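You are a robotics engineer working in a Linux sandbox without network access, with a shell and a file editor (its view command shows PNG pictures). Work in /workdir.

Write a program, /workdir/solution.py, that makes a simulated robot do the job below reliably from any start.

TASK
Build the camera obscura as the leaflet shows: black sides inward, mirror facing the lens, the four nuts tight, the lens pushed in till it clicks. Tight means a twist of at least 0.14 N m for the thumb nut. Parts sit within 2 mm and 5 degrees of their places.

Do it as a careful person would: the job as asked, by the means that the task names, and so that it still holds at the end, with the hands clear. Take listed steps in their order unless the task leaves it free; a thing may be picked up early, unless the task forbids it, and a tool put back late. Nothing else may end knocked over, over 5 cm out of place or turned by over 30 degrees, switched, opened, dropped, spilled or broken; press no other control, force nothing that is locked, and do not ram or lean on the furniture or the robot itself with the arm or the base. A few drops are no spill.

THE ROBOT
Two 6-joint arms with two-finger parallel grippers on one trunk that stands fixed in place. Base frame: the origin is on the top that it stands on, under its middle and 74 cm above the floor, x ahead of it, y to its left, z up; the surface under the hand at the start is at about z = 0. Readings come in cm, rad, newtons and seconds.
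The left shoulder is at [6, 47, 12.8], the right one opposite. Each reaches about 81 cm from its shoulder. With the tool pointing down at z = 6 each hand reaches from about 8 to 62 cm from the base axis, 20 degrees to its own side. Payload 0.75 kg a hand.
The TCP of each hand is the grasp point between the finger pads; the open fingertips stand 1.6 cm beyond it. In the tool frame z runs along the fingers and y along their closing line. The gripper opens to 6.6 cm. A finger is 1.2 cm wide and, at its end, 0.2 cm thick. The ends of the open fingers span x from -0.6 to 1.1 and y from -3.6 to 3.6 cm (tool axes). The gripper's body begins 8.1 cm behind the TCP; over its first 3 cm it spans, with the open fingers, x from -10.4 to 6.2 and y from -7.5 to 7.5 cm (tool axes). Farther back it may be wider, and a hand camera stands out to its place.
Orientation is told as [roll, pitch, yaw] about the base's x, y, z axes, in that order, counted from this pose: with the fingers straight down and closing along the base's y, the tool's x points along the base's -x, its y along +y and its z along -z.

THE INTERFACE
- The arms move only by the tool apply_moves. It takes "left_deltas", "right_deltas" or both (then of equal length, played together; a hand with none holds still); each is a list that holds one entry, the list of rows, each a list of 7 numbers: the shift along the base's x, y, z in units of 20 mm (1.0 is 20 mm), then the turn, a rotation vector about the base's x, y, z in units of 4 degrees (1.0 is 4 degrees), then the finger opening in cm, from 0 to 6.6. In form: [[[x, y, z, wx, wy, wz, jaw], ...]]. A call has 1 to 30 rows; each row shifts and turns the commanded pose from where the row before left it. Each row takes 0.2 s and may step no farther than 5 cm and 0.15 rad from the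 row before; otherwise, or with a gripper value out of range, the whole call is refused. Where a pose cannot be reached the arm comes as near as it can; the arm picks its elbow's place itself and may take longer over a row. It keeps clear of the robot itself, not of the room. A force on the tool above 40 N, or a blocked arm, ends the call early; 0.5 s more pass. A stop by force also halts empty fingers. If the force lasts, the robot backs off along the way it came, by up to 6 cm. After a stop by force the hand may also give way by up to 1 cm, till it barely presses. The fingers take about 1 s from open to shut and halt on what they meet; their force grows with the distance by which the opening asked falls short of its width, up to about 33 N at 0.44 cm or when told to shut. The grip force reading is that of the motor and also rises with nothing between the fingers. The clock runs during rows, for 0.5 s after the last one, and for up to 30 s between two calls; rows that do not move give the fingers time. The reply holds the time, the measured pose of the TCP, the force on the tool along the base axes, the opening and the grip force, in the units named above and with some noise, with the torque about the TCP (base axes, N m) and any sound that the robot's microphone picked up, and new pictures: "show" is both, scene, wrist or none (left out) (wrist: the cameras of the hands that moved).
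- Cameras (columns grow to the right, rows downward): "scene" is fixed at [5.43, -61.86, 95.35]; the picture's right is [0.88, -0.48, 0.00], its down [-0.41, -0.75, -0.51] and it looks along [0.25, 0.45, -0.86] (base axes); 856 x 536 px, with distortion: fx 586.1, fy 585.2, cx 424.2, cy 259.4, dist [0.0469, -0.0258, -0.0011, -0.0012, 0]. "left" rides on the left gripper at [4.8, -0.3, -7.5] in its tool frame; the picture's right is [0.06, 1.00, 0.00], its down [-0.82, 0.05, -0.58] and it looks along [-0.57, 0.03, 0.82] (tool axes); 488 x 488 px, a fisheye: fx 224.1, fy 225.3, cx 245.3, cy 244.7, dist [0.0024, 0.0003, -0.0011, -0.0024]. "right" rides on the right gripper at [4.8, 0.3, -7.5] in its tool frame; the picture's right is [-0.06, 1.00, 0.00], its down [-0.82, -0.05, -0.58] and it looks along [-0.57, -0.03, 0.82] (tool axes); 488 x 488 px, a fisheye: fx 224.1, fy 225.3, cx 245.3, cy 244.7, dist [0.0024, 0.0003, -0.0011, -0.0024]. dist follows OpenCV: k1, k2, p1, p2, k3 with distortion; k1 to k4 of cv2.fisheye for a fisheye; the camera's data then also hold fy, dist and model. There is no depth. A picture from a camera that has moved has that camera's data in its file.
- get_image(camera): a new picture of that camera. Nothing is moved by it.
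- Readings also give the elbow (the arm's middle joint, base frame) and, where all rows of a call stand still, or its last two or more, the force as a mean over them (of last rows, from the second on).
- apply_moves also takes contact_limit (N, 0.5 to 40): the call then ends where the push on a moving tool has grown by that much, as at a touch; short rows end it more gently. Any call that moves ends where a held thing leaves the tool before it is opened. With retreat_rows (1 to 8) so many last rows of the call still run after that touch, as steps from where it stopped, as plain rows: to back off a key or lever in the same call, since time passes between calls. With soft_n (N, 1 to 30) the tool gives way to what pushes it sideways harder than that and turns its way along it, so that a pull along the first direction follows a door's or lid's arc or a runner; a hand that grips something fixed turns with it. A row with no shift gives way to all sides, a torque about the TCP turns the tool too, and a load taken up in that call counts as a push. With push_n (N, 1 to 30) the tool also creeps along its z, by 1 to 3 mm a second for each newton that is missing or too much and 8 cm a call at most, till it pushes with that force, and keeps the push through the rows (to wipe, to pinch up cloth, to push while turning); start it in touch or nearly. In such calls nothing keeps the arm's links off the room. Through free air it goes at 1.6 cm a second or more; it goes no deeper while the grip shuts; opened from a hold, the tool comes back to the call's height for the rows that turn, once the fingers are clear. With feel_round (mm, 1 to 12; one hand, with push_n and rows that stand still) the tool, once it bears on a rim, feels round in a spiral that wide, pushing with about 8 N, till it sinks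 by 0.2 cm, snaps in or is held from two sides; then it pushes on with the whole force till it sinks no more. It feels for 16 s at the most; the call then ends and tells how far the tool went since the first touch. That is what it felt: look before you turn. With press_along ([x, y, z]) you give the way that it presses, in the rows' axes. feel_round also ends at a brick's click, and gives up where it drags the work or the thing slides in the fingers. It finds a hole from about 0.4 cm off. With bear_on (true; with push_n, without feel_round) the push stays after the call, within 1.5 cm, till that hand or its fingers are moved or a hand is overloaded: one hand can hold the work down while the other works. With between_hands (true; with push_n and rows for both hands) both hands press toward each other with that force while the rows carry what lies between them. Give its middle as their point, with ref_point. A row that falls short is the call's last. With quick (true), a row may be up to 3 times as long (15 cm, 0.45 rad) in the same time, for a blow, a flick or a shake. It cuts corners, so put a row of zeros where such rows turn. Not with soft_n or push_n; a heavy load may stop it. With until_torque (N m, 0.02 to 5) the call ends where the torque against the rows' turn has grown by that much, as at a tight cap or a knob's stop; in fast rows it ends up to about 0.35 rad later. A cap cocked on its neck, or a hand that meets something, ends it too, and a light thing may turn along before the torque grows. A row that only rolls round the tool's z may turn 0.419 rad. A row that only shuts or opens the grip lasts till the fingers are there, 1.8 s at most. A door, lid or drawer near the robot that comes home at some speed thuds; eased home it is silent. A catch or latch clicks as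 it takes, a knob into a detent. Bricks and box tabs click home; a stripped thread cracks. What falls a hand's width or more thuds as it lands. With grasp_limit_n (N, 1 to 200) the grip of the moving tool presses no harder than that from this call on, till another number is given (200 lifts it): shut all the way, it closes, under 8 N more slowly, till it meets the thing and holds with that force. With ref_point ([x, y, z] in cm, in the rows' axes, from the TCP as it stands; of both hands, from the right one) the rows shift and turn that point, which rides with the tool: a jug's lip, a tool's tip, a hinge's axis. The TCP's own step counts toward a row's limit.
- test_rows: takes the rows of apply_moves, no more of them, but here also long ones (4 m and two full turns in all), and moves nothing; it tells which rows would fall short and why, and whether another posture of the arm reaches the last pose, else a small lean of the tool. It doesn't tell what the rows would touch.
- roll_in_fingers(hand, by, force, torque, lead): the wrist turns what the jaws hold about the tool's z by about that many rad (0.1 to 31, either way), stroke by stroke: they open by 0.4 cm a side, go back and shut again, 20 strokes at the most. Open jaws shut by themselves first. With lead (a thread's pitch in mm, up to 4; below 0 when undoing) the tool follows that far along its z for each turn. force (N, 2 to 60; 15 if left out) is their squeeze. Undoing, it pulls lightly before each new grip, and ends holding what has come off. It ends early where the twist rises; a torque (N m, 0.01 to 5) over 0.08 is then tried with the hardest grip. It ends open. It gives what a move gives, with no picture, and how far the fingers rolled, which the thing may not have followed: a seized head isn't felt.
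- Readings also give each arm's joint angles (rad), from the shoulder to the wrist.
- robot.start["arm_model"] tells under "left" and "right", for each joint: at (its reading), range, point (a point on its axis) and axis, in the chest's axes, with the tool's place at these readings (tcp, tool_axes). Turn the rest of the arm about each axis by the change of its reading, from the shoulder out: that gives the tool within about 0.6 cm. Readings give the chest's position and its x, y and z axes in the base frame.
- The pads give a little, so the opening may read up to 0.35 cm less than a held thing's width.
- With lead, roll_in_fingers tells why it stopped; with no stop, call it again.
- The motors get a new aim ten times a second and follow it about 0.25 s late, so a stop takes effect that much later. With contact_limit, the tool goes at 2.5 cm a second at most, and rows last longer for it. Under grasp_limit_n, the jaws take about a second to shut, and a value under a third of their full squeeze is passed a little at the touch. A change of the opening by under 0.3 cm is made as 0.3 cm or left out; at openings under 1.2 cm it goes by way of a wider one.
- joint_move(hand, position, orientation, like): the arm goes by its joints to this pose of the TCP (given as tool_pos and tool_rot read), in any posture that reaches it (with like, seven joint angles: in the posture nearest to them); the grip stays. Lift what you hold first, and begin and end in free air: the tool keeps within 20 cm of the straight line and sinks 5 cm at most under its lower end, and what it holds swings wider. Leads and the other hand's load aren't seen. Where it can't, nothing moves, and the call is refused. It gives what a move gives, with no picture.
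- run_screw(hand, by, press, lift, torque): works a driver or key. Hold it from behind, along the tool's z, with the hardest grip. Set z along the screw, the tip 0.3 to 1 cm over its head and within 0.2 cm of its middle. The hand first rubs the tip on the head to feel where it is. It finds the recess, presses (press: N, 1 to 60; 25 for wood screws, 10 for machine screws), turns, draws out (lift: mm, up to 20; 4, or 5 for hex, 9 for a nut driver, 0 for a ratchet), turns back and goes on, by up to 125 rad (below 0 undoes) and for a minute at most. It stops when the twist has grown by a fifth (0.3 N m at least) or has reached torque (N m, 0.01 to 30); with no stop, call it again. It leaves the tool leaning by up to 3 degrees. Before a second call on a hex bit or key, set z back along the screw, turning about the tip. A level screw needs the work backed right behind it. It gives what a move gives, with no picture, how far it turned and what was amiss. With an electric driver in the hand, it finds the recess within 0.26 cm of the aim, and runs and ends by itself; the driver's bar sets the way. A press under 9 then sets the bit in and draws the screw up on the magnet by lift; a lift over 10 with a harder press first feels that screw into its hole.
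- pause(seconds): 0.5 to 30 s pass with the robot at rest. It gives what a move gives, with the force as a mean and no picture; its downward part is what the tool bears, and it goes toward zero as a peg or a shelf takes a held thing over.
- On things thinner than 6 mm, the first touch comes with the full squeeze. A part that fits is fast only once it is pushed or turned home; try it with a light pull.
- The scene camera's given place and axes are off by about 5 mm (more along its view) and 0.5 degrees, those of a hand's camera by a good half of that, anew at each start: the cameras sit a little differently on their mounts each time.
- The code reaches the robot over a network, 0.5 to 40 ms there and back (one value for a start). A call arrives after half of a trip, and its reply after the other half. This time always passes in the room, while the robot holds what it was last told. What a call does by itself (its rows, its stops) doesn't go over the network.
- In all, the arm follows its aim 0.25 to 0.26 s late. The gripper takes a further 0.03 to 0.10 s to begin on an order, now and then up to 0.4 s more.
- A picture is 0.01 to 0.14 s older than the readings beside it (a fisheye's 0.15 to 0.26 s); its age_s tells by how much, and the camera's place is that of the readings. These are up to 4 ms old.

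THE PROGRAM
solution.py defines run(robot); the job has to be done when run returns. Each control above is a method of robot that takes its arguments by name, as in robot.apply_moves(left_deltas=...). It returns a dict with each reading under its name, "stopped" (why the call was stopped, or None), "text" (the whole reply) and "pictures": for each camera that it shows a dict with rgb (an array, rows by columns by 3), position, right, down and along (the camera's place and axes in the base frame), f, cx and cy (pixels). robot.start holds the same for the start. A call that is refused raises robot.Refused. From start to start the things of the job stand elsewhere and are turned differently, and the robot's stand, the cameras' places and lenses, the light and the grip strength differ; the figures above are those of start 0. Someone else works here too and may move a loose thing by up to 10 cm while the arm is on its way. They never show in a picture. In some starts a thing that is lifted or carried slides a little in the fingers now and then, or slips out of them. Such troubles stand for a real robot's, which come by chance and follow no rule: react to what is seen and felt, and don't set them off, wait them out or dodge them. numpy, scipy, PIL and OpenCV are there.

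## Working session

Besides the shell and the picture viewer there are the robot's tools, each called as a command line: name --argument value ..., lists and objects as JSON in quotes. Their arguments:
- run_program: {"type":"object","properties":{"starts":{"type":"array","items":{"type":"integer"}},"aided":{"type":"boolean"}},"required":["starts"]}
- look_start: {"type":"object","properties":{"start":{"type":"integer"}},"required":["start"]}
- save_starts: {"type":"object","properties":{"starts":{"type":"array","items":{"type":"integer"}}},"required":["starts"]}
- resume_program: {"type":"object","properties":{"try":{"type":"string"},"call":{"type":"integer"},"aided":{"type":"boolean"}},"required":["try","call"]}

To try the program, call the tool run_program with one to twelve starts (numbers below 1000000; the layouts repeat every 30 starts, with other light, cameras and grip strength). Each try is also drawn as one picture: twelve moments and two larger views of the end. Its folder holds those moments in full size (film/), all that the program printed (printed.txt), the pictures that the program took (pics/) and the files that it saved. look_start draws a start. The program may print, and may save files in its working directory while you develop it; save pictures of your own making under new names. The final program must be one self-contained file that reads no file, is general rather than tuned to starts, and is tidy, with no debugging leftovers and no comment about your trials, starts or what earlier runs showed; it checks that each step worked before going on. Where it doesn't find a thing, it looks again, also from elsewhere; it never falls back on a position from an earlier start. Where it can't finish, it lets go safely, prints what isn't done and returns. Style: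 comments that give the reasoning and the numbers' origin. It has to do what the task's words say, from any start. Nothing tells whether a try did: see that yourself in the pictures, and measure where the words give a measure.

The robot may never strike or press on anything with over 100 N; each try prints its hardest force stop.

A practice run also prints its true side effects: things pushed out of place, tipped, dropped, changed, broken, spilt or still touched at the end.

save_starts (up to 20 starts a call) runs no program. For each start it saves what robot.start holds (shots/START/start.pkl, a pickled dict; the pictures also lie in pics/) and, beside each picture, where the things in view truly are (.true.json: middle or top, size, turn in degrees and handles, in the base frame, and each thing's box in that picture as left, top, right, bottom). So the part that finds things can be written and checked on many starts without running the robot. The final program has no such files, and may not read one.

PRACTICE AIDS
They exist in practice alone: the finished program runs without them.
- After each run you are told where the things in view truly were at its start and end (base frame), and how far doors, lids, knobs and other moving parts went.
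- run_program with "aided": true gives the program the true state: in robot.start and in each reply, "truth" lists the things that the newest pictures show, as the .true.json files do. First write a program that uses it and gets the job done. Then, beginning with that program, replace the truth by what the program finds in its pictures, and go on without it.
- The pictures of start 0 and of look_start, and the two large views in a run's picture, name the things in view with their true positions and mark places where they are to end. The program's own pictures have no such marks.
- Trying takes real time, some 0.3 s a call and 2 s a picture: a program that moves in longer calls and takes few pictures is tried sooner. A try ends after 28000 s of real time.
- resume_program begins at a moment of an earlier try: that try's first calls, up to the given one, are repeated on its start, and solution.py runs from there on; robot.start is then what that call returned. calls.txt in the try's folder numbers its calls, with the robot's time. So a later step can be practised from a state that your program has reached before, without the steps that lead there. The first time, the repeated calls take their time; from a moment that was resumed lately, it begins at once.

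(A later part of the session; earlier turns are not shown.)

```bash
cd /workdir; cat src/d_vision.py src/e_find.py
```

```text
from c_shapes import *

# ---------------------------------------------------------------- pictures


def cast(things, eye, rays):
    """What each ray meets first: its distance, the normal and stuff there, and which thing (-1: the table)."""
    depth, normals = np.full(len(rays), np.inf), np.tile([0, 0, 1.], (len(rays), 1))
    stuff, which = np.full(len(rays), TABLE), np.full(len(rays), -1)
    for number, thing in enumerate(things):
        way = thing.middle - eye
        slack = way @ way - thing.shape.radius ** 2
        some = np.nonzero(rays @ way > np.sqrt(slack))[0] if slack > 0 else np.arange(len(rays))
        if len(some):
            axes = thing.T[:3, :3]
            local_eye, local_rays = (eye - thing.T[:3, 3]) @ axes, rays[some] @ axes
            for solid in thing.shape.solids:
                distance, normal, kind = solid.hit(local_eye, local_rays)
                nearer = distance < depth[some]
                met = some[nearer]
                depth[met], normals[met], stuff[met], which[met] = distance[nearer], normal[nearer] @ axes.T, kind[nearer], number
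    return depth, normals, stuff, which


class View:
    """A hand camera's picture, placed by the arm's readings."""
    RIM = 240  # the fisheye's circle, in pixels

    def __init__(self, arm, picture, robot=()):
        self.arm, self.q, self.gap, self.slack, self.robot = arm, arm.q, arm.gap, np.zeros(6), robot
        self.focal, self.centre = np.array([picture["f"], picture["fy"]]), np.array([picture["cx"], picture["cy"]])
        self.bend, self.rgb = np.r_[picture["dist"][::-1], 1], picture["rgb"]
        # The table is the brightest large thing in sight; all colours are taken relative to it.
        some = self.rgb[:260:4, ::4].reshape(-1, 3).astype(np.float32)
        self.white = np.median(some[some.sum(1) >= np.percentile(some.sum(1), 70)], 0)
        self.fingers = Shape(*sum(fingers(self.gap), []), RAIL)
        self.place()

    def place(self):
        self.tool = self.arm.pose(self.q)
        self.T = self.tool @ self.arm.mount @ twist(self.slack)
        self.eye, self.hand = self.T[:3, 3], Thing(self.fingers, self.T @ inv(self.arm.mount))

    def pixels(self, points):
        """Of points in the camera's own axes."""
        radius = np.hypot(points[..., 0], points[..., 1]) + 1e-9
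        angle = np.arctan2(radius, points[..., 2])
        return points[..., :2] * (angle * np.polyval(self.bend, np.minimum(angle ** 2, 2)) / radius)[..., None] * self.focal + self.centre

    def project(self, points):
        return self.pixels(at(inv(self.T), points))

    def rays(self, pixels):
        plain = (pixels - self.centre) / self.focal
        angle = radius = norm(plain) + 1e-9
        for _ in range(2):
            angle = radius / np.polyval(self.bend, np.minimum(angle ** 2, 2))
        return np.c_[plain * (np.sin(angle) / radius)[:, None], np.cos(angle)] @ self.T[:3, :3].T

    def shows(self, pixels):
        return norm(pixels - 243.5) < self.RIM

    def edges(self, thing, others, step=3.):
        """Points on the thing's visible edges, with the change of colour expected across each."""
        to_camera = inv(self.T) @ thing.T
        middle = at(to_camera, thing.shape.middle)
        if np.arccos(middle[2] / norm(middle)) - thing.shape.radius / norm(middle) > 1.1:
            return None
        eye = at(inv(thing.T), self.eye)
        lines = np.vstack([solid.outline(eye) for solid in thing.shape.solids])
        ends = self.pixels(at(to_camera, lines))
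        points, ways = spread(lines, norm(ends[:, 1] - ends[:, 0]), step)
        pixels = self.pixels(at(to_camera, points))
        points, ways, pixels = [a[self.shows(pixels)] for a in (points, ways, pixels)]
        if len(points) < 8:
            return None
        across = unit(self.pixels(at(to_camera, points + .01 * ways)) - pixels)[:, ::-1] * [-1, 1]
        # Rays half a pixel to either side of each point tell what lies there, a third whether it is hidden.
        sight = at(thing.T, points) - self.eye
        rays = np.vstack([self.rays(pixels - across / 2), self.rays(pixels + across / 2), unit(sight)])
        scene = [thing, *[other for other in others if other is not thing], self.hand]
        depth, normals, stuff, which = [a.reshape(3, len(points), *a.shape[1:]) for a in cast(scene, self.eye, rays)]
        met = np.minimum(depth, 1e3)[..., None] * rays.reshape(3, -1, 3)
        crease = ((normals[0] * normals[1]).sum(1) < .8) | (np.abs(((met[0] - met[1]) * normals[0]).sum(1)) > .1)
        seen = (depth[2] > norm(sight) - .05) & (which[:2] == 0).any(0) & (crease | (stuff[0] != stuff[1]))
        seen &= ~((which[:2] > 0) & (depth[:2] < norm(sight) - 1)).any(0)
        colour = TINT[stuff] * (.75 + .25 * normals[..., 2:])
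        change = (colour[1] - colour[0]) * (stuff[:2] != ANY).all(0)[:, None]
        return Edges(self, thing, points[seen], across[seen], change[seen]) if seen.sum() >= 8 else None


class Edges:
    """Points on a thing's edges in one view, and where the picture really has them."""

    def __init__(self, view, thing, points, across, change):
        self.view, self.thing, self.points, self.across, self.change = view, thing, points, across, change
        self.strong = norm(change) > .2

    def in_camera(self):
        return at(inv(self.view.T) @ self.thing.T, self.points)

    def match(self, reach):
        """Looks across each edge, so many pixels far, for the expected change of colour."""
        pixels, steps = self.view.pixels(self.in_camera()), np.arange(-reach - 1.5, reach + 1.51, .5)
        line = pixels[:, None] + steps[:, None] * self.across[:, None]
        strip = (line[:, None] + np.array([-1, 0, 1])[:, None, None] * (self.across[:, ::-1] * [1, -1])[:, None, None])
        colours = cv2.remap(self.view.rgb, strip.reshape(len(line), -1, 2).astype(np.float32), None, cv2.INTER_LINEAR)
        colours = colours.reshape(len(line), 3, -1, 3).mean(1) / self.view.white
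        slope, steps = colours[:, 3:] - colours[:, :-3], (steps[3:] + steps[:-3]) / 2
        answer = np.where(self.strong[:, None], (slope * unit(self.change)[:, None]).sum(2), norm(slope))
        inner, half = answer[:, 1:-1], np.maximum(.35 * norm(self.change), .08)
        peaks = (inner >= answer[:, :-2]) & (inner > answer[:, 2:]) & (inner > .03)
        belief = np.where(peaks, inner / (np.abs(inner) + half[:, None]), 0)
        best, rows = (belief * np.exp(-.72 * (steps[1:-1] / reach) ** 2)).argmax(1), np.arange(len(line))
        a, b, c = [answer[rows, best + k] for k in range(3)]
        self.goal = (pixels * self.across).sum(1) + steps[best + 1] + .25 * (a - c) / np.minimum(a - 2 * b + c, -1e-6)
        self.belief = belief[rows, best]
        self.weight = self.belief * np.where(self.strong, 1, .4)

    def misses(self):
        return self.goal - (self.view.pixels(self.in_camera()) * self.across).sum(1)

    def equations(self, scale):
        """Normal equations for a shift and turn of the camera; points far off count little."""
        points = self.in_camera()
        level = (self.view.pixels(points + 1e-4 * np.r_[np.zeros((1, 3)), np.eye(3)][:, None]) * self.across).sum(2)
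        slope, miss = (level[1:] - level[0]).T / 1e-4, self.goal - level[0]
        J = -np.c_[slope, np.cross(points, slope)]
        weighted = J.T * (self.weight / (1 + (miss / scale) ** 2))
        return weighted @ J, weighted @ miss

    def agreement(self):
        """For each point, from 0 to 1: how clearly the picture has an edge just there."""
        return np.minimum(self.belief / .45, 1) * np.exp(-.5 * (self.misses() / .8) ** 2)


def carried(T):
    """Takes a shift and turn in frame T's axes to the axes that T is given in."""
    axes = T[:3, :3]
    return np.block([[axes, np.cross(T[:3, 3], axes.T).T], [np.zeros((3, 3)), axes]])


# How far one picture's camera may lie from where the calibrated arm puts it (cm, rad).
CAMERA_SLACK = np.repeat([.06, .15 * DEG], 3)


def adjust(views, loose, others, reaches, calibrate=False):
    """Moves things till their edges lie on the pictures' edges, searching ever less far.

    loose maps each thing to how far it may shift and turn along its own axes. With calibrate, the
    arms' errors are found too. Gives the edges as last matched.
    """
    arms = list(dict.fromkeys(view.arm for view in views)) if calibrate else []
    sizes = {**loose, **{arm: ERROR_SIZE for arm in arms}, **{view: CAMERA_SLACK for view in views if calibrate}}
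    ends = np.cumsum([len(size) for size in sizes.values()])
    index = {key: np.arange(end - len(sizes[key]), end) for key, end in zip(sizes, ends)}
    stiffness, guess = 1 / np.square(np.concatenate(list(sizes.values()))), {thing: thing.T for thing in loose}
    x = np.concatenate([np.zeros(6 * len(loose)), *[arm.error for arm in arms], *[view.slack for view in views if calibrate]])
    for number, reach in enumerate(reaches):
        if number % 2 == 0:
            found = [view.edges(thing, [*loose, *others]) for view in views for thing in loose]
            found = [edges for edges in found if edges]
            levers = {view: np.array([untwist(inv(view.tool @ view.arm.mount) @ view.arm.pose(view.q, view.arm.error + nudge)
                                              @ view.arm.mount) for nudge in 1e-5 * np.eye(len(ERROR_SIZE))]).T / 1e-5
                      for view in views if calibrate}
        for edges in found:
            edges.match(reach)
        for scale in np.maximum(reach * np.array([.6, .3, .15]), .5):
            H, g = np.diag(stiffness), -stiffness * x
            for edges in found:
                view, (A, b) = edges.view, edges.equations(scale)
                M, where = -carried(inv(view.T) @ edges.thing.T), index[edges.thing]
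                if calibrate:
                    M, where = np.c_[M, levers[view], np.eye(6)], np.r_[where, index[view.arm], index[view]]
                H[np.ix_(where, where)] += M.T @ A @ M
                g[where] += M.T @ b
            x = x + np.linalg.solve(H, g)
            for thing in loose:
                thing.T = guess[thing] @ twist(x[index[thing]])
            for view in views if calibrate else []:
                view.arm.error, view.slack = x[index[view.arm]], x[index[view]]
                view.place()
    return found


def agreement(found):
    """The share of the clear edges that the pictures confirm."""
    marks = np.concatenate([[0], *[edges.agreement()[edges.strong] for edges in found]])
    return marks.sum() / (len(marks) + 4)


def centre_camera(arm, views):
    """The camera sits a few millimetres off its given place; the fingers in its pictures tell by how much."""
    corrections = []
    for view in views:
        blades = fingers(view.gap)[0]
        for blade in blades:
            blade.lines = blade.lines[[4, 5, 8, 10]]  # the tip's and the two long edges that are sharp
        model, view.hand = Thing(Shape(*blades), view.tool), Thing(Shape(RAIL), view.tool)
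        fit = agreement(adjust([view], {model: np.repeat([.3, .003], 3)}, [], (14, 10, 6, 4, 2, 1.5)))
        corrections.append((fit, untwist(inv(model.T) @ view.tool)))
    best = sorted(corrections, key=lambda pair: -pair[0])[:5]
    arm.mount = twist(np.median([six for _, six in best], 0)) @ arm.mount
    for view in views:
        view.place()
from d_vision import *

# ---------------------------------------------------------------- finding things

CELL = .5  # the search grid, cm
COARSE = np.stack(np.meshgrid(*[np.arange(1., 488, 3)] * 2), -1).reshape(-1, 2)  # every third pixel
# How well each stuff seen (columns: table, wood, brass, black, pale) suits the stuff expected (rows).
SUITS = np.array([[1, 0, 0, 0, .6], [0, 1, .5, .5, 0], [0, .4, 1, .2, 0], [0, .3, .1, 1, 0], [.4, 0, 0, 0, 1],
                  [0, 1, .5, 1, 0], [.5, .5, .5, .8, .8]], np.float32)
ON_TABLE = np.array([3, 3, .03, .002, .002, .5])  # how far a thing on the table may shift and turn in a fit
IN_STAND = np.array([3, 3, .05, .03, .004, .5])  # a panel can lean in its slot


def ramp(value, low, high):
    return np.clip((value - low) / (high - low), 0, 1)


def stuff_seen(view):
    """For each pixel, how much it looks like table, wood, brass, black and pale glass or paper."""
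    def hues(colour):
        return np.log(colour[..., 0] / colour[..., 1]), np.log(colour[..., 1] / colour[..., 2]), colour[..., 1]

    colour = (cv2.GaussianBlur(view.rgb.astype(np.float32), (0, 0), .6) + 4) / (view.white + 4)
    # The lamps differ in colour, so the table's own tint is followed across the picture.
    red, yellow, light = hues(colour[::8, ::8])
    plain = ((np.abs(red) < .1) & (np.abs(yellow) < .2) & (light > .6)).astype(np.float32)
    tint = (cv2.GaussianBlur(colour[::8, ::8] * plain[..., None], (0, 0), 6) + .01) / (cv2.GaussianBlur(plain, (0, 0), 6) + .01)[..., None]
    red, yellow, light = hues(colour / cv2.resize(tint, colour.shape[:2]))
    brass = ramp(yellow - red, .08, .25) * ramp(yellow, .15, .3)
    wood = ramp(red, .08, .18) * (1 - brass)
    black = ramp(light, .48, .33) * (1 - brass - wood)
    pale = ramp(yellow, -.04, -.1) * ramp(light, .7, .85) * (1 - brass - wood)
    return np.stack([1 - wood - brass - black - pale, wood, brass, black, pale], -1)


class Search:
    """Finds things in a few views. What is found, or known beforehand, is left out of later searches."""

    def __init__(self, views, known):
        self.views, self.known = views, []
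        self.stuff = {view: (stuff_seen(view) * 255).astype(np.uint8) for view in views}
        self.rays = {view: view.rays(COARSE).astype(np.float32) for view in views}
        self.unexplained = {view: view.shows(COARSE) for view in views}
        for view in views:
            self.hide(view, [view.hand, *view.robot])
        self.add(*known)

    def hide(self, view, things):
        covered = (cast(things, view.eye, self.rays[view])[3] >= 0).reshape(163, 163).astype(np.uint8)
        self.unexplained[view] &= cv2.dilate(covered, np.ones((3, 3))).ravel() == 0

    def add(self, *things):
        self.known += things
        for view in self.views:
            self.hide(view, things)

    def layer(self, xs, ys, z, views):
        """For each stuff, how well the points at this height suit it, over all views that see them."""
        points = np.stack(np.broadcast_arrays(xs[None], ys[:, None], z), -1).astype(np.float32)
        total = np.tile(np.float32([.12, .03, .03, .03, .03]), (*points.shape[:2], 1))
        for view in views:
            near = (30 / norm(points - view.eye)) ** 2
            some = near > .25
            pixels = np.clip(view.project(points[some]) + .5, 0, 487).astype(int)
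            weight = near[some] * self.unexplained[view][pixels[:, 1] // 3 * 163 + pixels[:, 0] // 3] / 255
            total[some] += self.stuff[view][pixels[:, 1], pixels[:, 0]] * weight[:, None]
        return (total / total.sum(2, keepdims=True)) @ SUITS.T

    def guesses(self, kind, middle, half, views, count):
        """The likeliest frames for a thing of this kind in that rectangle, from slices through its shape."""
        pad = kind.pad
        xs, ys = [np.arange(-int(h / CELL) - pad, int(h / CELL) + pad + 1) * CELL + m for m, h in zip(middle, half)]
        score = np.zeros((len(kind.yaws), len(ys), len(xs)), np.float32)
        for z, stencils in kind.stencils.items():
            suits = cv2.split(self.layer(xs, ys, z + kind.rest[2, 3], views))
            for number, stuff, stencil in stencils:
                score[number] += cv2.filter2D(suits[stuff], -1, stencil)
        score, found = score[:, pad:-pad, pad:-pad] / (2 * len(kind.slices)), []
        for _ in range(count):
            k, j, i = np.unravel_index(score.argmax(), score.shape)
            found.append((score[k, j, i], flat(xs[pad + i], ys[pad + j], kind.yaws[k]) @ kind.rest))
            score[np.abs(wrap(kind.yaws - kind.yaws[k])) < .4, max(j - 4, 0):j + 5, max(i - 4, 0):i + 5] = 0
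        return found

    def colours(self, thing, views):
        """How well the pictures' colours suit the thing, from 0 to 1."""
        marks = [[0.]]
        for view in views:
            _, _, stuff, which = cast([thing], view.eye, self.rays[view])
            some = (which == 0) & self.unexplained[view] & (stuff != ANY)
            x, y = COARSE[some].astype(int).T
            marks.append((self.stuff[view][y, x] * SUITS[stuff[some]]).sum(1) / 255)
        return np.concatenate(marks).mean()

    def best_views(self, thing, count=5):
        """The nearest views that show most of the thing."""
        def worth(view):
            pixels = np.clip(view.project(at(thing.T, thing.shape.skin)) + .5, 0, 487).astype(int) // 3
            return self.unexplained[view][pixels[:, 1] * 163 + pixels[:, 0]].mean() ** 2 / norm(thing.middle - view.eye)
        return [view for view in sorted(self.views, key=worth)[-count:] if worth(view) > .003]

    def find(self, kind, middle, half, wanted=1):
        """Up to so many things of this kind, best first; each guess is fitted to the edges and then judged."""
        judged = []
        guesses = self.guesses(kind, middle, half, self.views, kind.tries * wanted + 2)
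        for score, T in guesses:
            thing = kind.make(T)
            views = self.best_views(thing)
            if views and score > .54:
                edges = adjust(views, {thing: kind.play}, self.known, (6, 4, 2.5, 1.5))
                thing.marks = score, agreement(edges), self.colours(thing, views)
                judged.append((sum(thing.marks[1:]) / 2, thing))
        found = []
        for mark, thing in sorted(judged, key=lambda pair: -pair[0]):
            if mark > .55 and len(found) < wanted and all(norm(thing.middle - other.middle) > 2 for other in found):
                found.append(thing)
        self.judged = judged
        self.add(*found)
        return found


class Kind:
    """A kind of part: its shape, the heights at which slices tell it best, and the turn after which it looks the same."""

    def __init__(self, name, shape, slices, period=360, count=1, rest=EYE, play=ON_TABLE, tries=4):
        self.name, self.shape, self.slices, self.count = name, shape, slices, count
        self.rest, self.play, self.tries = rest, play, tries
        self.yaws = np.arange(0, period, min(30, 5 * max(1, round(12 / shape.radius)))) * DEG
        self.pad = int((norm(np.maximum(-shape.low, shape.high)[:2]) + 2) / CELL)

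    def stencils(self):
        """For each slice, turn and stuff: where that stuff belongs. Round the part the table should show."""
        grid = np.stack(np.meshgrid(*[np.arange(-self.pad, self.pad + 1) * CELL] * 2), -1).reshape(-1, 2)
        stencils = {z: [] for z in self.slices}
        for z, (number, yaw) in itertools.product(self.slices, enumerate(self.yaws)):
            points = at(about(2, -yaw), np.c_[grid, np.full(len(grid), z)])
            distance, stuff = np.full(len(grid), np.inf), np.full(len(grid), -1)
            for solid in self.shape.solids:
                gap = solid.distance(points)
                distance, stuff = np.minimum(distance, gap), np.where(gap < .1, np.ravel(solid.stuff)[0], stuff)
            stuff[(distance > .6) & (distance < 1.7)] = TABLE
            for one in np.unique(stuff[stuff >= 0]):
                share = (stuff == one) / ((stuff == TABLE) if one == TABLE else (stuff > TABLE)).sum()
                stencils[z].append((number, one, share.reshape(2 * self.pad + 1, -1).astype(np.float32)))
        return stencils

    def make(self, T):
        thing = Thing(self.shape, T, self.name)
        thing.kind = self
        return thing


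KINDS = {kind.name: kind for kind in (
    Kind("base", BASE, (FLOOR,)),
    Kind("top plate", PLATE, (.75, 2.7)),
    Kind("side panel", SIDE, (3.5, 6.8), count=2, rest=shift(z=.8), play=IN_STAND),
    Kind("lens board", BOARD, (3.8, 6.8), rest=shift(z=.8), play=IN_STAND),
    Kind("end panel", END, (3.5, 6.8), rest=shift(z=.8), play=IN_STAND),
    Kind("hood", HOOD, (1.8, 4.8)),
    Kind("mirror block", MIRROR, (.7, 2.5, 4.5), tries=6),
    Kind("screen", SCREEN, (.75,), period=90),
    Kind("post", POST, (2, 7.5), period=90, count=4),
    Kind("nut", NUT, (.8,), period=1, count=4, tries=2))}
TABLE_MIDDLE, TABLE_HALF = (32, 0), (42, 72)


def sight_base(view):
    """The base as this one picture shows it, however wrongly the camera is placed: (agreement, frame), or None."""
    kind = KINDS["base"]
    # Within about 40 degrees of straight down, the camera's unknown tilt hardly changes how the base looks.
    score, T = Search([view], []).guesses(kind, view.eye[:2], (26, 26), [view], 1)[0]
    fits = []
    for half_turn in (EYE, about(2, np.pi)) if score > .66 else ():
        base = kind.make(T @ half_turn)
        edges = adjust([view], {base: np.array([2, 2, 2, .08, .08, .1])}, [], (12, 9, 6, 4, 2.5, 1.5))
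        if edges and edges[0].strong.sum() > 200 and agreement(edges) > .55:
            fits.append((agreement(edges), base.T))
    return max(fits, key=lambda fit: fit[0], default=None)


def calibrate(sightings):
    """Finds the arms' errors that make all sightings of the base agree, and gives the base."""
    def alike(A, B):
        return norm(offset(A, B)[:3]) < 7 and norm(offset(A, B)[3:]) < 15 * DEG

    frames = [T for _, T in sightings.values()]
    usual = max(frames, key=lambda A: sum(alike(A, B) for B in frames))
    base = KINDS["base"].make(flat(*usual[:2, 3], yaw_of(usual)))
    views = [view for view, (_, T) in sightings.items() if alike(T, usual)]
    for view in views:  # each camera starts where it sees the base rightly; the fit shares that out among the joints
        view.slack = untwist(twist(view.slack) @ inv(view.T) @ base.T @ inv(sightings[view][1]) @ view.T)
        view.place()
    adjust(views, {base: ON_TABLE}, [], (6, 4, 3, 2, 1.5), calibrate=True)
    return base, views
```

```bash
cd /workdir; cat src/f_rig.py src/g_job.py solution.py dev/harness.py dev/dv.py dev/u.py dev/t13.py
```

```text
from e_find import *

# ---------------------------------------------------------------- moving


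class Trouble(Exception):
    """A step did not work."""


FINE = np.array([.6, 1.5, .8, 1.5, 1.5, 2]) * 1e-3  # a joint this near its goal is left alone (about 0.4 mm each)
STRAIGHT = np.arctan2(ELBOW_OUT, UPPER_ARM)  # the elbow's reading when the arm is stretched


def strain(q):
    """How awkward a posture is: 0 when easy, infinite when too near a joint's end or full stretch."""
    if q is None or (q < LOW + .07).any() or (q > HIGH - .07).any() or q[2] < STRAIGHT + 20 * DEG or q[4] < .3:
        return np.inf
    return (max(0, STRAIGHT + 50 * DEG - q[2]) / (15 * DEG)) ** 2 + (max(0, abs(q[3]) - .9) / .5) ** 2


def raised(q, height):
    """The posture with the wrist that much higher, drawn in as far as reach demands."""
    T = links(q)[2]
    wrist = T[:3, 3] - HAND * T[:3, 2]
    top = wrist[2] + height
    radius = min(norm(wrist[:2]), np.sqrt(max(max(norm(wrist), 57) ** 2 - top ** 2, 100)))
    higher = joint_angles(shift(*(unit(wrist[:2]) * radius - wrist[:2]), height) @ T)
    if higher is None:
        return q
    higher[5] = q[5] + wrap(higher[5] - q[5])
    return np.clip(higher, LOW + .07, HIGH - .07)


class Rig:
    """The robot with its two arms, and the things that it has to keep clear of."""

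    def __init__(self, robot):
        self.robot, self.reply, self.things = robot, robot.start, []
        self.left, self.right = self.arms = [Arm(name, robot.start) for name in ("left", "right")]
        self.fixed = [Thing(MAST, EYE, "mast"), *[Thing(ARM_FOOT, shift(*arm.shoulder[:2]), "foot") for arm in self.arms]]

    def other(self, arm):
        return self.right if arm is self.left else self.left

    def call(self, control, **arguments):
        self.reply = getattr(self.robot, control)(**arguments)
        for arm in self.arms:
            arm.note(self.reply)
        return self.reply

    def send(self, aims, still=0, show="none", **options):
        """Takes each arm's motors through its list of aims. False if the call was stopped."""
        count = max(map(len, aims.values())) + still
        rows = {arm: (arm.rows(path) + [[0] * 6 + [arm.jaw]] * count)[:count] for arm, path in aims.items()}
        for first in range(0, count, 30):
            deltas = {arm.name + "_deltas": [some[first:first + 30]] for arm, some in rows.items()}
            reply = self.call("apply_moves", show=show if first + 30 >= count else "none", **deltas, **options)
            if reply["stopped"] or "out of reach" in reply["text"]:
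                print("   stop:", reply["text"][:200].replace("\n", " "))
                for arm in aims:
                    arm.aim = arm.q
                return False
        for arm, path in aims.items():
            arm.aim = path[-1] if len(path) else arm.aim
        return True

    def follow(self, paths, free=True, **options):
        """Moves along joint paths, each aim leading its joint by what friction holds back.

        The aim drifts a little with every row. In free air it is therefore reckoned anew from where the joints stop.
        """
        before, aims, ways = {arm: arm.q for arm in paths}, {}, {}
        for arm, path in paths.items():
            ways[arm] = np.clip(np.diff([arm.q, *path], axis=0) * len(path) / FINE / 1.5, -1, 1)
            ways[arm] *= np.abs(ways[arm]) > .66
            aims[arm] = path + ways[arm] * STICK
        done = self.send(aims, **options)
        for arm in paths if done and free else ():
            sliding = (np.abs(arm.q - before[arm]) > 2 * FINE) & (np.abs(ways[arm][-1]) == 1)
            arm.aim = arm.q + np.where(sliding, ways[arm][-1] * STICK, np.clip(arm.aim - arm.q, -.8 * STICK, .8 * STICK))
        return done

    def line(self, arm, T, step=1.5):
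        """Joint angles along the straight way to a pose."""
        start = arm.pose()
        way = offset(start, T)
        count = int(max(norm(way[:3]) / step, norm(way[3:]) / .1)) + 1
        path = [arm.angles(moved(start, way * (k + 1) / count)) for k in range(count)]
        if any(q is None or (q < LOW).any() or (q > HIGH).any() or abs(q[5] - arm.q[5]) > 2 for q in path):
            raise Trouble("a straight move is out of reach")

    def glide(self, arm, T, step=1.5, **options):
        return self.follow({arm: self.line(arm, T, step)}, **options)

    def settle(self, arm, T, within=.1, point=(0, 0, 0), rounds=8):
        """Corrects in free air till that point of the tool is so near its place; in height twice as much is let pass."""
        for _ in range(rounds):
            miss = (at(arm.pose(), point) - at(T, point)) * [1, 1, .5]
            if norm(miss) < within and norm(offset(arm.pose(), T)[3:]) < .3 * DEG + within / 20:
                return True
            self.glide(arm, T)
        return False

    def grip(self, arm, opening, still=1, **options):
        arm.jaw = opening
        return self.send({arm: []}, still, **options)

    def body(self, arm, q, gap=None):
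        """The hand and what it holds."""
        tool = arm.pose(q)
        held = [Thing(arm.load.shape, tool @ arm.hold, arm.load.name)] if arm.load else []
        return hand_parts(tool, arm.gap if gap is None else gap) + held

    def robot_parts(self, arm):
        """What this arm's hand and camera have to reckon with of the robot."""
        other = self.other(arm)
        return self.fixed + arm_parts(other, other.q) + self.body(other, other.q)

    def room(self, arm, q, far=4.):
        """How far the hand, its load and the forearm are from everything in this posture."""
        body, (upper, fore) = self.body(arm, q), arm_parts(arm, q)
        obstacles = self.things + self.robot_parts(arm)
        far = clearance(body, obstacles + [upper], min(far, *map(lowest, body)))
        return clearance([fore], obstacles, far)

    def sweep(self, arm, postures, pace=1.):
        """Joint angles, row by row, straight through these postures: 3.5 cm or 0.12 rad a row at most."""
        path = []
        for a, b in zip(postures, postures[1:]):
            poses = [links(q)[2] for q in np.linspace(a, b, 7)]
            ways = np.array([offset(*pair) for pair in zip(poses, poses[1:])]) * 6 / pace
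            path += list(np.linspace(a, b, int(max(norm(ways[:, :3]).max() / 3.5, norm(ways[:, 3:]).max() / .12)) + 2)[1:])

    def route(self, arm, goal):
        """A way to this posture that keeps 2.5 cm from things, or as far as its nearer end allows."""
        start = arm.q
        ends = [(links(q)[2][:3, 3], self.room(arm, q, 2.5)) for q in (start, goal)]

        def clear(q):
            need = min(2.5, *[room - .15 + .15 * norm(links(q)[2][:3, 3] - place) for place, room in ends])
            return self.room(arm, q, need) >= need

        ways = [[], *[[raised(start, h), raised(goal, h)] for h in (4, 8, 13, 19)]]
        for height in (8, 14):  # with the arm drawn in, there is room to turn the hand
            a, b = raised(start, height), raised(goal, height)
            ways.append([a, *[np.r_[q[0], HOME[1:5], q[5]] for q in (a, b)], b])
        for way in ways:
            path = self.sweep(arm, [start, *way, goal], .8 if arm.load else 1)
            if all(clear(q) for q in path[::2]) and all(clear(q) for q in path[1::2]):
                return path
        raise Trouble("no clear way for the " + arm.name + " arm")

    def travel(self, arm, goal, **options):
        if not self.follow({arm: self.route(arm, goal)}, **options):
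            raise Trouble("the " + arm.name + " arm was stopped on its way")

    def park(self, arm):
        if np.abs(arm.q - HOME)[:5].max() > .2:
            self.travel(arm, np.r_[HOME[:5], arm.q[5]])

    def view(self, arm):
        """The view in the last reply."""
        return View(arm, self.reply["pictures"][arm.name], self.robot_parts(arm) + arm_parts(arm, arm.q)[:1])

    def snap(self, arm):
        self.send({arm: []}, 1, "wrist")
        return self.view(arm)

    def vantage(self, arm, point, distance, yaw):
        """An easy, clear posture with that point in the open part of the picture, the hand turned about so."""
        outward, choices = unit(np.r_[point[:2] - arm.shoulder[:2], 0]), []
        for lean, extra in itertools.product((0, 12, 24, 36, 48), (0, .3, -.3)):
            axes = turn(np.cross(outward, [0, 0, 1]) * lean * DEG) @ (about(2, yaw + extra) @ DOWN)[:3, :3]
            eye = point - distance * axes @ unit(np.array([-.08, 0, 1]))
            q = arm.angles(frame(eye - axes @ arm.mount[:3, 3], axes))
            choices.append((strain(q) + (lean / 25) ** 2 + abs(extra), q))
        for cost, q in sorted(choices, key=lambda choice: choice[0]):
            if cost < np.inf and self.room(arm, q) >= 3:
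                return q
        return None

    def look_from(self, arm, q):
        # A picture is up to 0.26 s old, so the hand rests for two rows first.
        self.travel(arm, q, still=2, show="wrist")
        return self.view(arm)


HOME = np.array([0, -.35, 1.75, 0, 1.74, 0])  # the hand 28 cm ahead of its shoulder, pointing down from 28 cm
from f_rig import *

# Where the left hand looks from at first (the right one mirrors it): x, y, z, then yaw and two leans in degrees.
# The turns vary widely so that each joint's error shows.
SURVEY = [(17, 10, 24, -110, 0, 10), (26, -1, 24, -60, -20, 0), (36, 5, 24, 20, -10, 18), (34, 14, 21, -120, 10, -15),
          (16, 23, 24, 30, 5, -10), (28, 26, 27, -20, -10, 10), (43, 24, 23, -80, 0, -15), (52, 36, 23, 50, -10, 20),
          (46, 52, 24, -30, -10, -5), (31, 51, 25, 30, 10, 5)]


class Job(Rig):
    def survey_views(self):
        """One hand sweeps outward while the other sweeps inward; both stay above everything on the table."""
        def posture(arm, x, y, z, yaw, pitch, roll):
            return arm.angles(flat(x, arm.side * y, arm.side * yaw * DEG, z) @ DOWN @ about(1, pitch * DEG) @ about(0, arm.side * roll * DEG))

        self.park(self.right)
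        views = []
        for places in zip(SURVEY, SURVEY[::-1]):
            self.follow({arm: self.sweep(arm, [arm.q, posture(arm, *place)]) for arm, place in zip(self.arms, places)}, still=2, show="wrist")
            views += [self.view(arm) for arm in self.arms]
        return views

    def survey(self):
        views = self.survey_views()
        for arm in self.arms:
            centre_camera(arm, [view for view in views if view.arm is arm])
        sightings = {view: seen for view in views for seen in [sight_base(view)] if seen}
        base, _ = calibrate(sightings)
        self.things = [base]
        for arm in (self.right, self.left):
            self.park(self.other(arm))
            bearing = np.arctan2(*(base.middle - arm.shoulder)[1::-1])
            for roll, distance in ((130, 30), (70, 25), (0, 30), (-70, 25), (-130, 30))[::int(np.sign(arm.q[5]) or 1)]:
                q = self.vantage(arm, at(base.T, (0, 0, 2)), distance, bearing - roll * DEG)
                if q is not None:
                    views.append(self.look_from(arm, q))
        self.views = views
import os; os.environ['OPENBLAS_NUM_THREADS']='1'
import sys; sys.path.insert(0,'/workdir/dev')
from harness import *
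from g_job import *
def run(robot):
    cv2.setNumThreads(1)
    job=Job(Counting(robot)); job.survey(); print(len(job.views)); save(job,'survey')
"""Development only: runs the steps, counts calls, pickles the state after each step."""
import sys,os,time,pickle,traceback,glob
sys.path.insert(0,'/workdir/src'); sys.setrecursionlimit(10000)
import numpy as np
np.set_printoptions(precision=2,suppress=True,linewidth=200)
class Counting:
    def __init__(s,robot,n=0): s.r=robot; s.n=n; s.start=robot.start; s.Refused=robot.Refused; s.log=[]
    def __getattr__(s,k):
        f=getattr(s.r,k)
        def g(**a):
            r=f(**a); s.n+=1
            return r
        return g
def save(job,name):
    r=job.robot; job.robot=None
    pickle.dump((r.n,job),open(f'{name}.pkl','wb')); job.robot=r
    print(f'[{name}] call {r.n} t={job.reply["clock"]:.0f} cpu={time.process_time():.0f}',flush=True)
def load(path,robot=None):
    n,job=pickle.load(open(path,'rb'))
    if robot: job.robot=Counting(robot,n)
    return job
def start_no(): return int(os.getcwd().split('start')[-1].split('_')[0])
import sys,pickle,json,time,os
os.environ.setdefault('OMP_NUM_THREADS','1'); os.environ.setdefault('OPENBLAS_NUM_THREADS','1')
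sys.path.insert(0,'/workdir/src')
from e_find import *
import u
np.set_printoptions(precision=2,suppress=True,linewidth=200)
STARTS=[0,1,5,6,9,10,15,22,23,28]
def survey(s,run='010'):
    L=pickle.load(open(f'/workdir/runs/{run}_start{s}/log.pkl','rb'))
    arms=[Arm(n,L[0]) for n in ('left','right')]; V=[]
    for r in L[1:]:
        for a in arms:
            a.note(r)
            if a.name in r['pictures']: V.append(View(a,r['pictures'][a.name]))
    return arms,V
SH={'camera base':BASE,'grooved post':POST,'top plate':PLATE,'viewing hood':HOOD,'mirror block':MIRROR,'frosted screen':SCREEN,'thumb nut':NUT,'side panel':SIDE,'end panel':END,'lens board':BOARD}
def truth(s):
    th={}
    for c in ('scene','left','right'):
        for t in json.load(open(f'/workdir/shots/{s%30}/pics/000_{c}.true.json'))['things']: th[(t['name'],tuple(t['centre']))]=t
    out=[]
    for t in th.values():
        n=t['name']; x,y,_=t['centre']; T=flat(x,y,t['yaw']*DEG,t['foot_top_z'][0])
        if n=='lens board': T=T@shift(y=.5)
        if n=='grooved post' and t['tilt']: continue
        out.append(Thing(SH[n],T,n))
        if 'panel' in n or 'board' in n: out.append(Thing(STAND,shift(z=-.8)@T,'stand'))
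    return out
def overlay(view,things,others=(),size=300,crop=True,pad=10,raw=False):
    E=[e for e in [view.edges(t,[*things,*others]) for t in things] if e]
    uv=np.vstack([view.pixels(e.in_camera()) for e in E]) if E else np.zeros((0,2))
    lo,hi=(np.maximum(uv.min(0)-pad,0).astype(int),np.minimum(uv.max(0)+pad,487).astype(int)) if crop and len(uv) else (np.array([0,0]),np.array([488,488]))
    zoom=size/(hi-lo).max()
    im=cv2.resize(view.rgb[lo[1]:hi[1],lo[0]:hi[0]],None,fx=zoom,fy=zoom,interpolation=cv2.INTER_CUBIC)
    for e in [] if raw else E:
        e.match(2)
        for p,a,st in zip(view.pixels(e.in_camera()),e.agreement(),e.strong):
            q=(p-lo+.5)*zoom-.5
            cv2.circle(im,tuple(np.round(q*16).astype(int)),14,(0,255,0) if a>.5 else (255,0,0) if st else (0,120,255),-1,cv2.LINE_AA,4)
    out=np.zeros((size,size,3),np.uint8); h,w=min(size,im.shape[0]),min(size,im.shape[1]); out[:h,:w]=im[:h,:w]; return out
import numpy as np, cv2, json
def load(path):
    c=json.load(open(path.replace('.png','.json')))
    c={k:(np.array(v) if isinstance(v,list) else v) for k,v in c.items()}
    c['rgb']=cv2.imread(path)[:,:,::-1].copy()
    return c
def projc(c,X):
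    if c['model']=='fisheye':
        r=np.hypot(X[...,0],X[...,1])+1e-12; th=np.arctan2(r,X[...,2]); k=c['dist']; t2=th*th
        d=th*(1+t2*(k[0]+t2*(k[1]+t2*(k[2]+t2*k[3]))))/r
        return np.stack([c['f']*X[...,0]*d+c['cx'],c['fy']*X[...,1]*d+c['cy']],-1)
    x=X[...,0]/X[...,2]; y=X[...,1]/X[...,2]; k1,k2,p1,p2,k3=c['dist']; r2=x*x+y*y
    g=1+r2*(k1+r2*(k2+r2*k3))
    return np.stack([c['f']*(x*g+2*p1*x*y+p2*(r2+2*x*x))+c['cx'],c['fy']*(y*g+p1*(r2+2*y*y)+2*p2*x*y)+c['cy']],-1)
def axes(c): return np.stack([c['right'],c['down'],c['along']],1)
def proj(c,P): return projc(c,(np.asarray(P,float)-c['position'])@axes(c))
def planeview(c,o,u,v,w,h,s):
    a,b=np.meshgrid(np.arange(int(w*s))/s,np.arange(int(h*s))/s)
    P=np.array(o,float)+a[...,None]*np.array(u,float)+b[...,None]*np.array(v,float)
    m=proj(c,P).astype(np.float32)
    return cv2.remap(c['rgb'],m[...,0],m[...,1],cv2.INTER_CUBIC)
def save(p,im): cv2.imwrite(p,np.ascontiguousarray(im[:,:,::-1]))
def grid(ims,n):
    while len(ims)%n: ims=ims+[np.zeros_like(ims[0])]
    return np.vstack([np.hstack(ims[i:i+n]) for i in range(0,len(ims),n)])
def lookat(c,P,half,size=400):
    """pinhole view centred on world point P, half = half width in cm at that distance, world z up"""
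    d=np.array(P,float)-c['position']; r=np.linalg.norm(d); d/=r
    x=np.cross(d,[0,0,1.]) if abs(d[2])<0.97 else c['right']-d*(d@c['right'])
    x/=np.linalg.norm(x); y=np.cross(d,x)
    return planeview(c,np.array(P)-half*x-half*y,x,y,2*half+1e-6,2*half+1e-6,size/2/half)
from dv import *
for s in [int(a) for a in sys.argv[1:]] or STARTS:
    arms,V=survey(s)
    for a in arms: centre_camera(a,[v for v in V if v.arm is a])
    t=time.time(); S={v:x for v in V for x in [sight_base(v)] if x}; TR=truth(s)
    base,used=calibrate(S)
    for v in V: v.place()
    print('==',s,round(time.time()-t,1),[sum(v.arm is a for v in used) for a in arms],offset(TR[0].T,base.T)/np.repeat([1,DEG],3),'slack',np.std([v.slack for v in used],0)/np.repeat([1,DEG],3))
    t=time.time(); se=Search(V,[base])
    for k in list(KINDS.values())[1:]:
        F=se.find(k,TABLE_MIDDLE,TABLE_HALF,k.count); out=[]
        for f in F:
            c=[x for x in TR if x.shape is f.shape]; b=min(c,key=lambda x:norm(x.middle-f.middle)); o=offset(b.T,f.T)
            out.append(f"{f.marks[0]:.2f},{f.marks[1]:.2f},{f.marks[2]:.2f} d{norm(o[:2]):.1f} {o[5]/DEG:.0f}")
            if 'panel' in k.name or 'board' in k.name: se.add(Thing(STAND,flat(*f.T[:2,3],yaw_of(f.T))))
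        rest=[m for m,x in se.judged if all(norm(x.middle-f.middle)>2 for f in F)]
        print('  ',k.name,out,'next %.2f'%max(rest,default=0))
    print('  time',time.time()-t)
```

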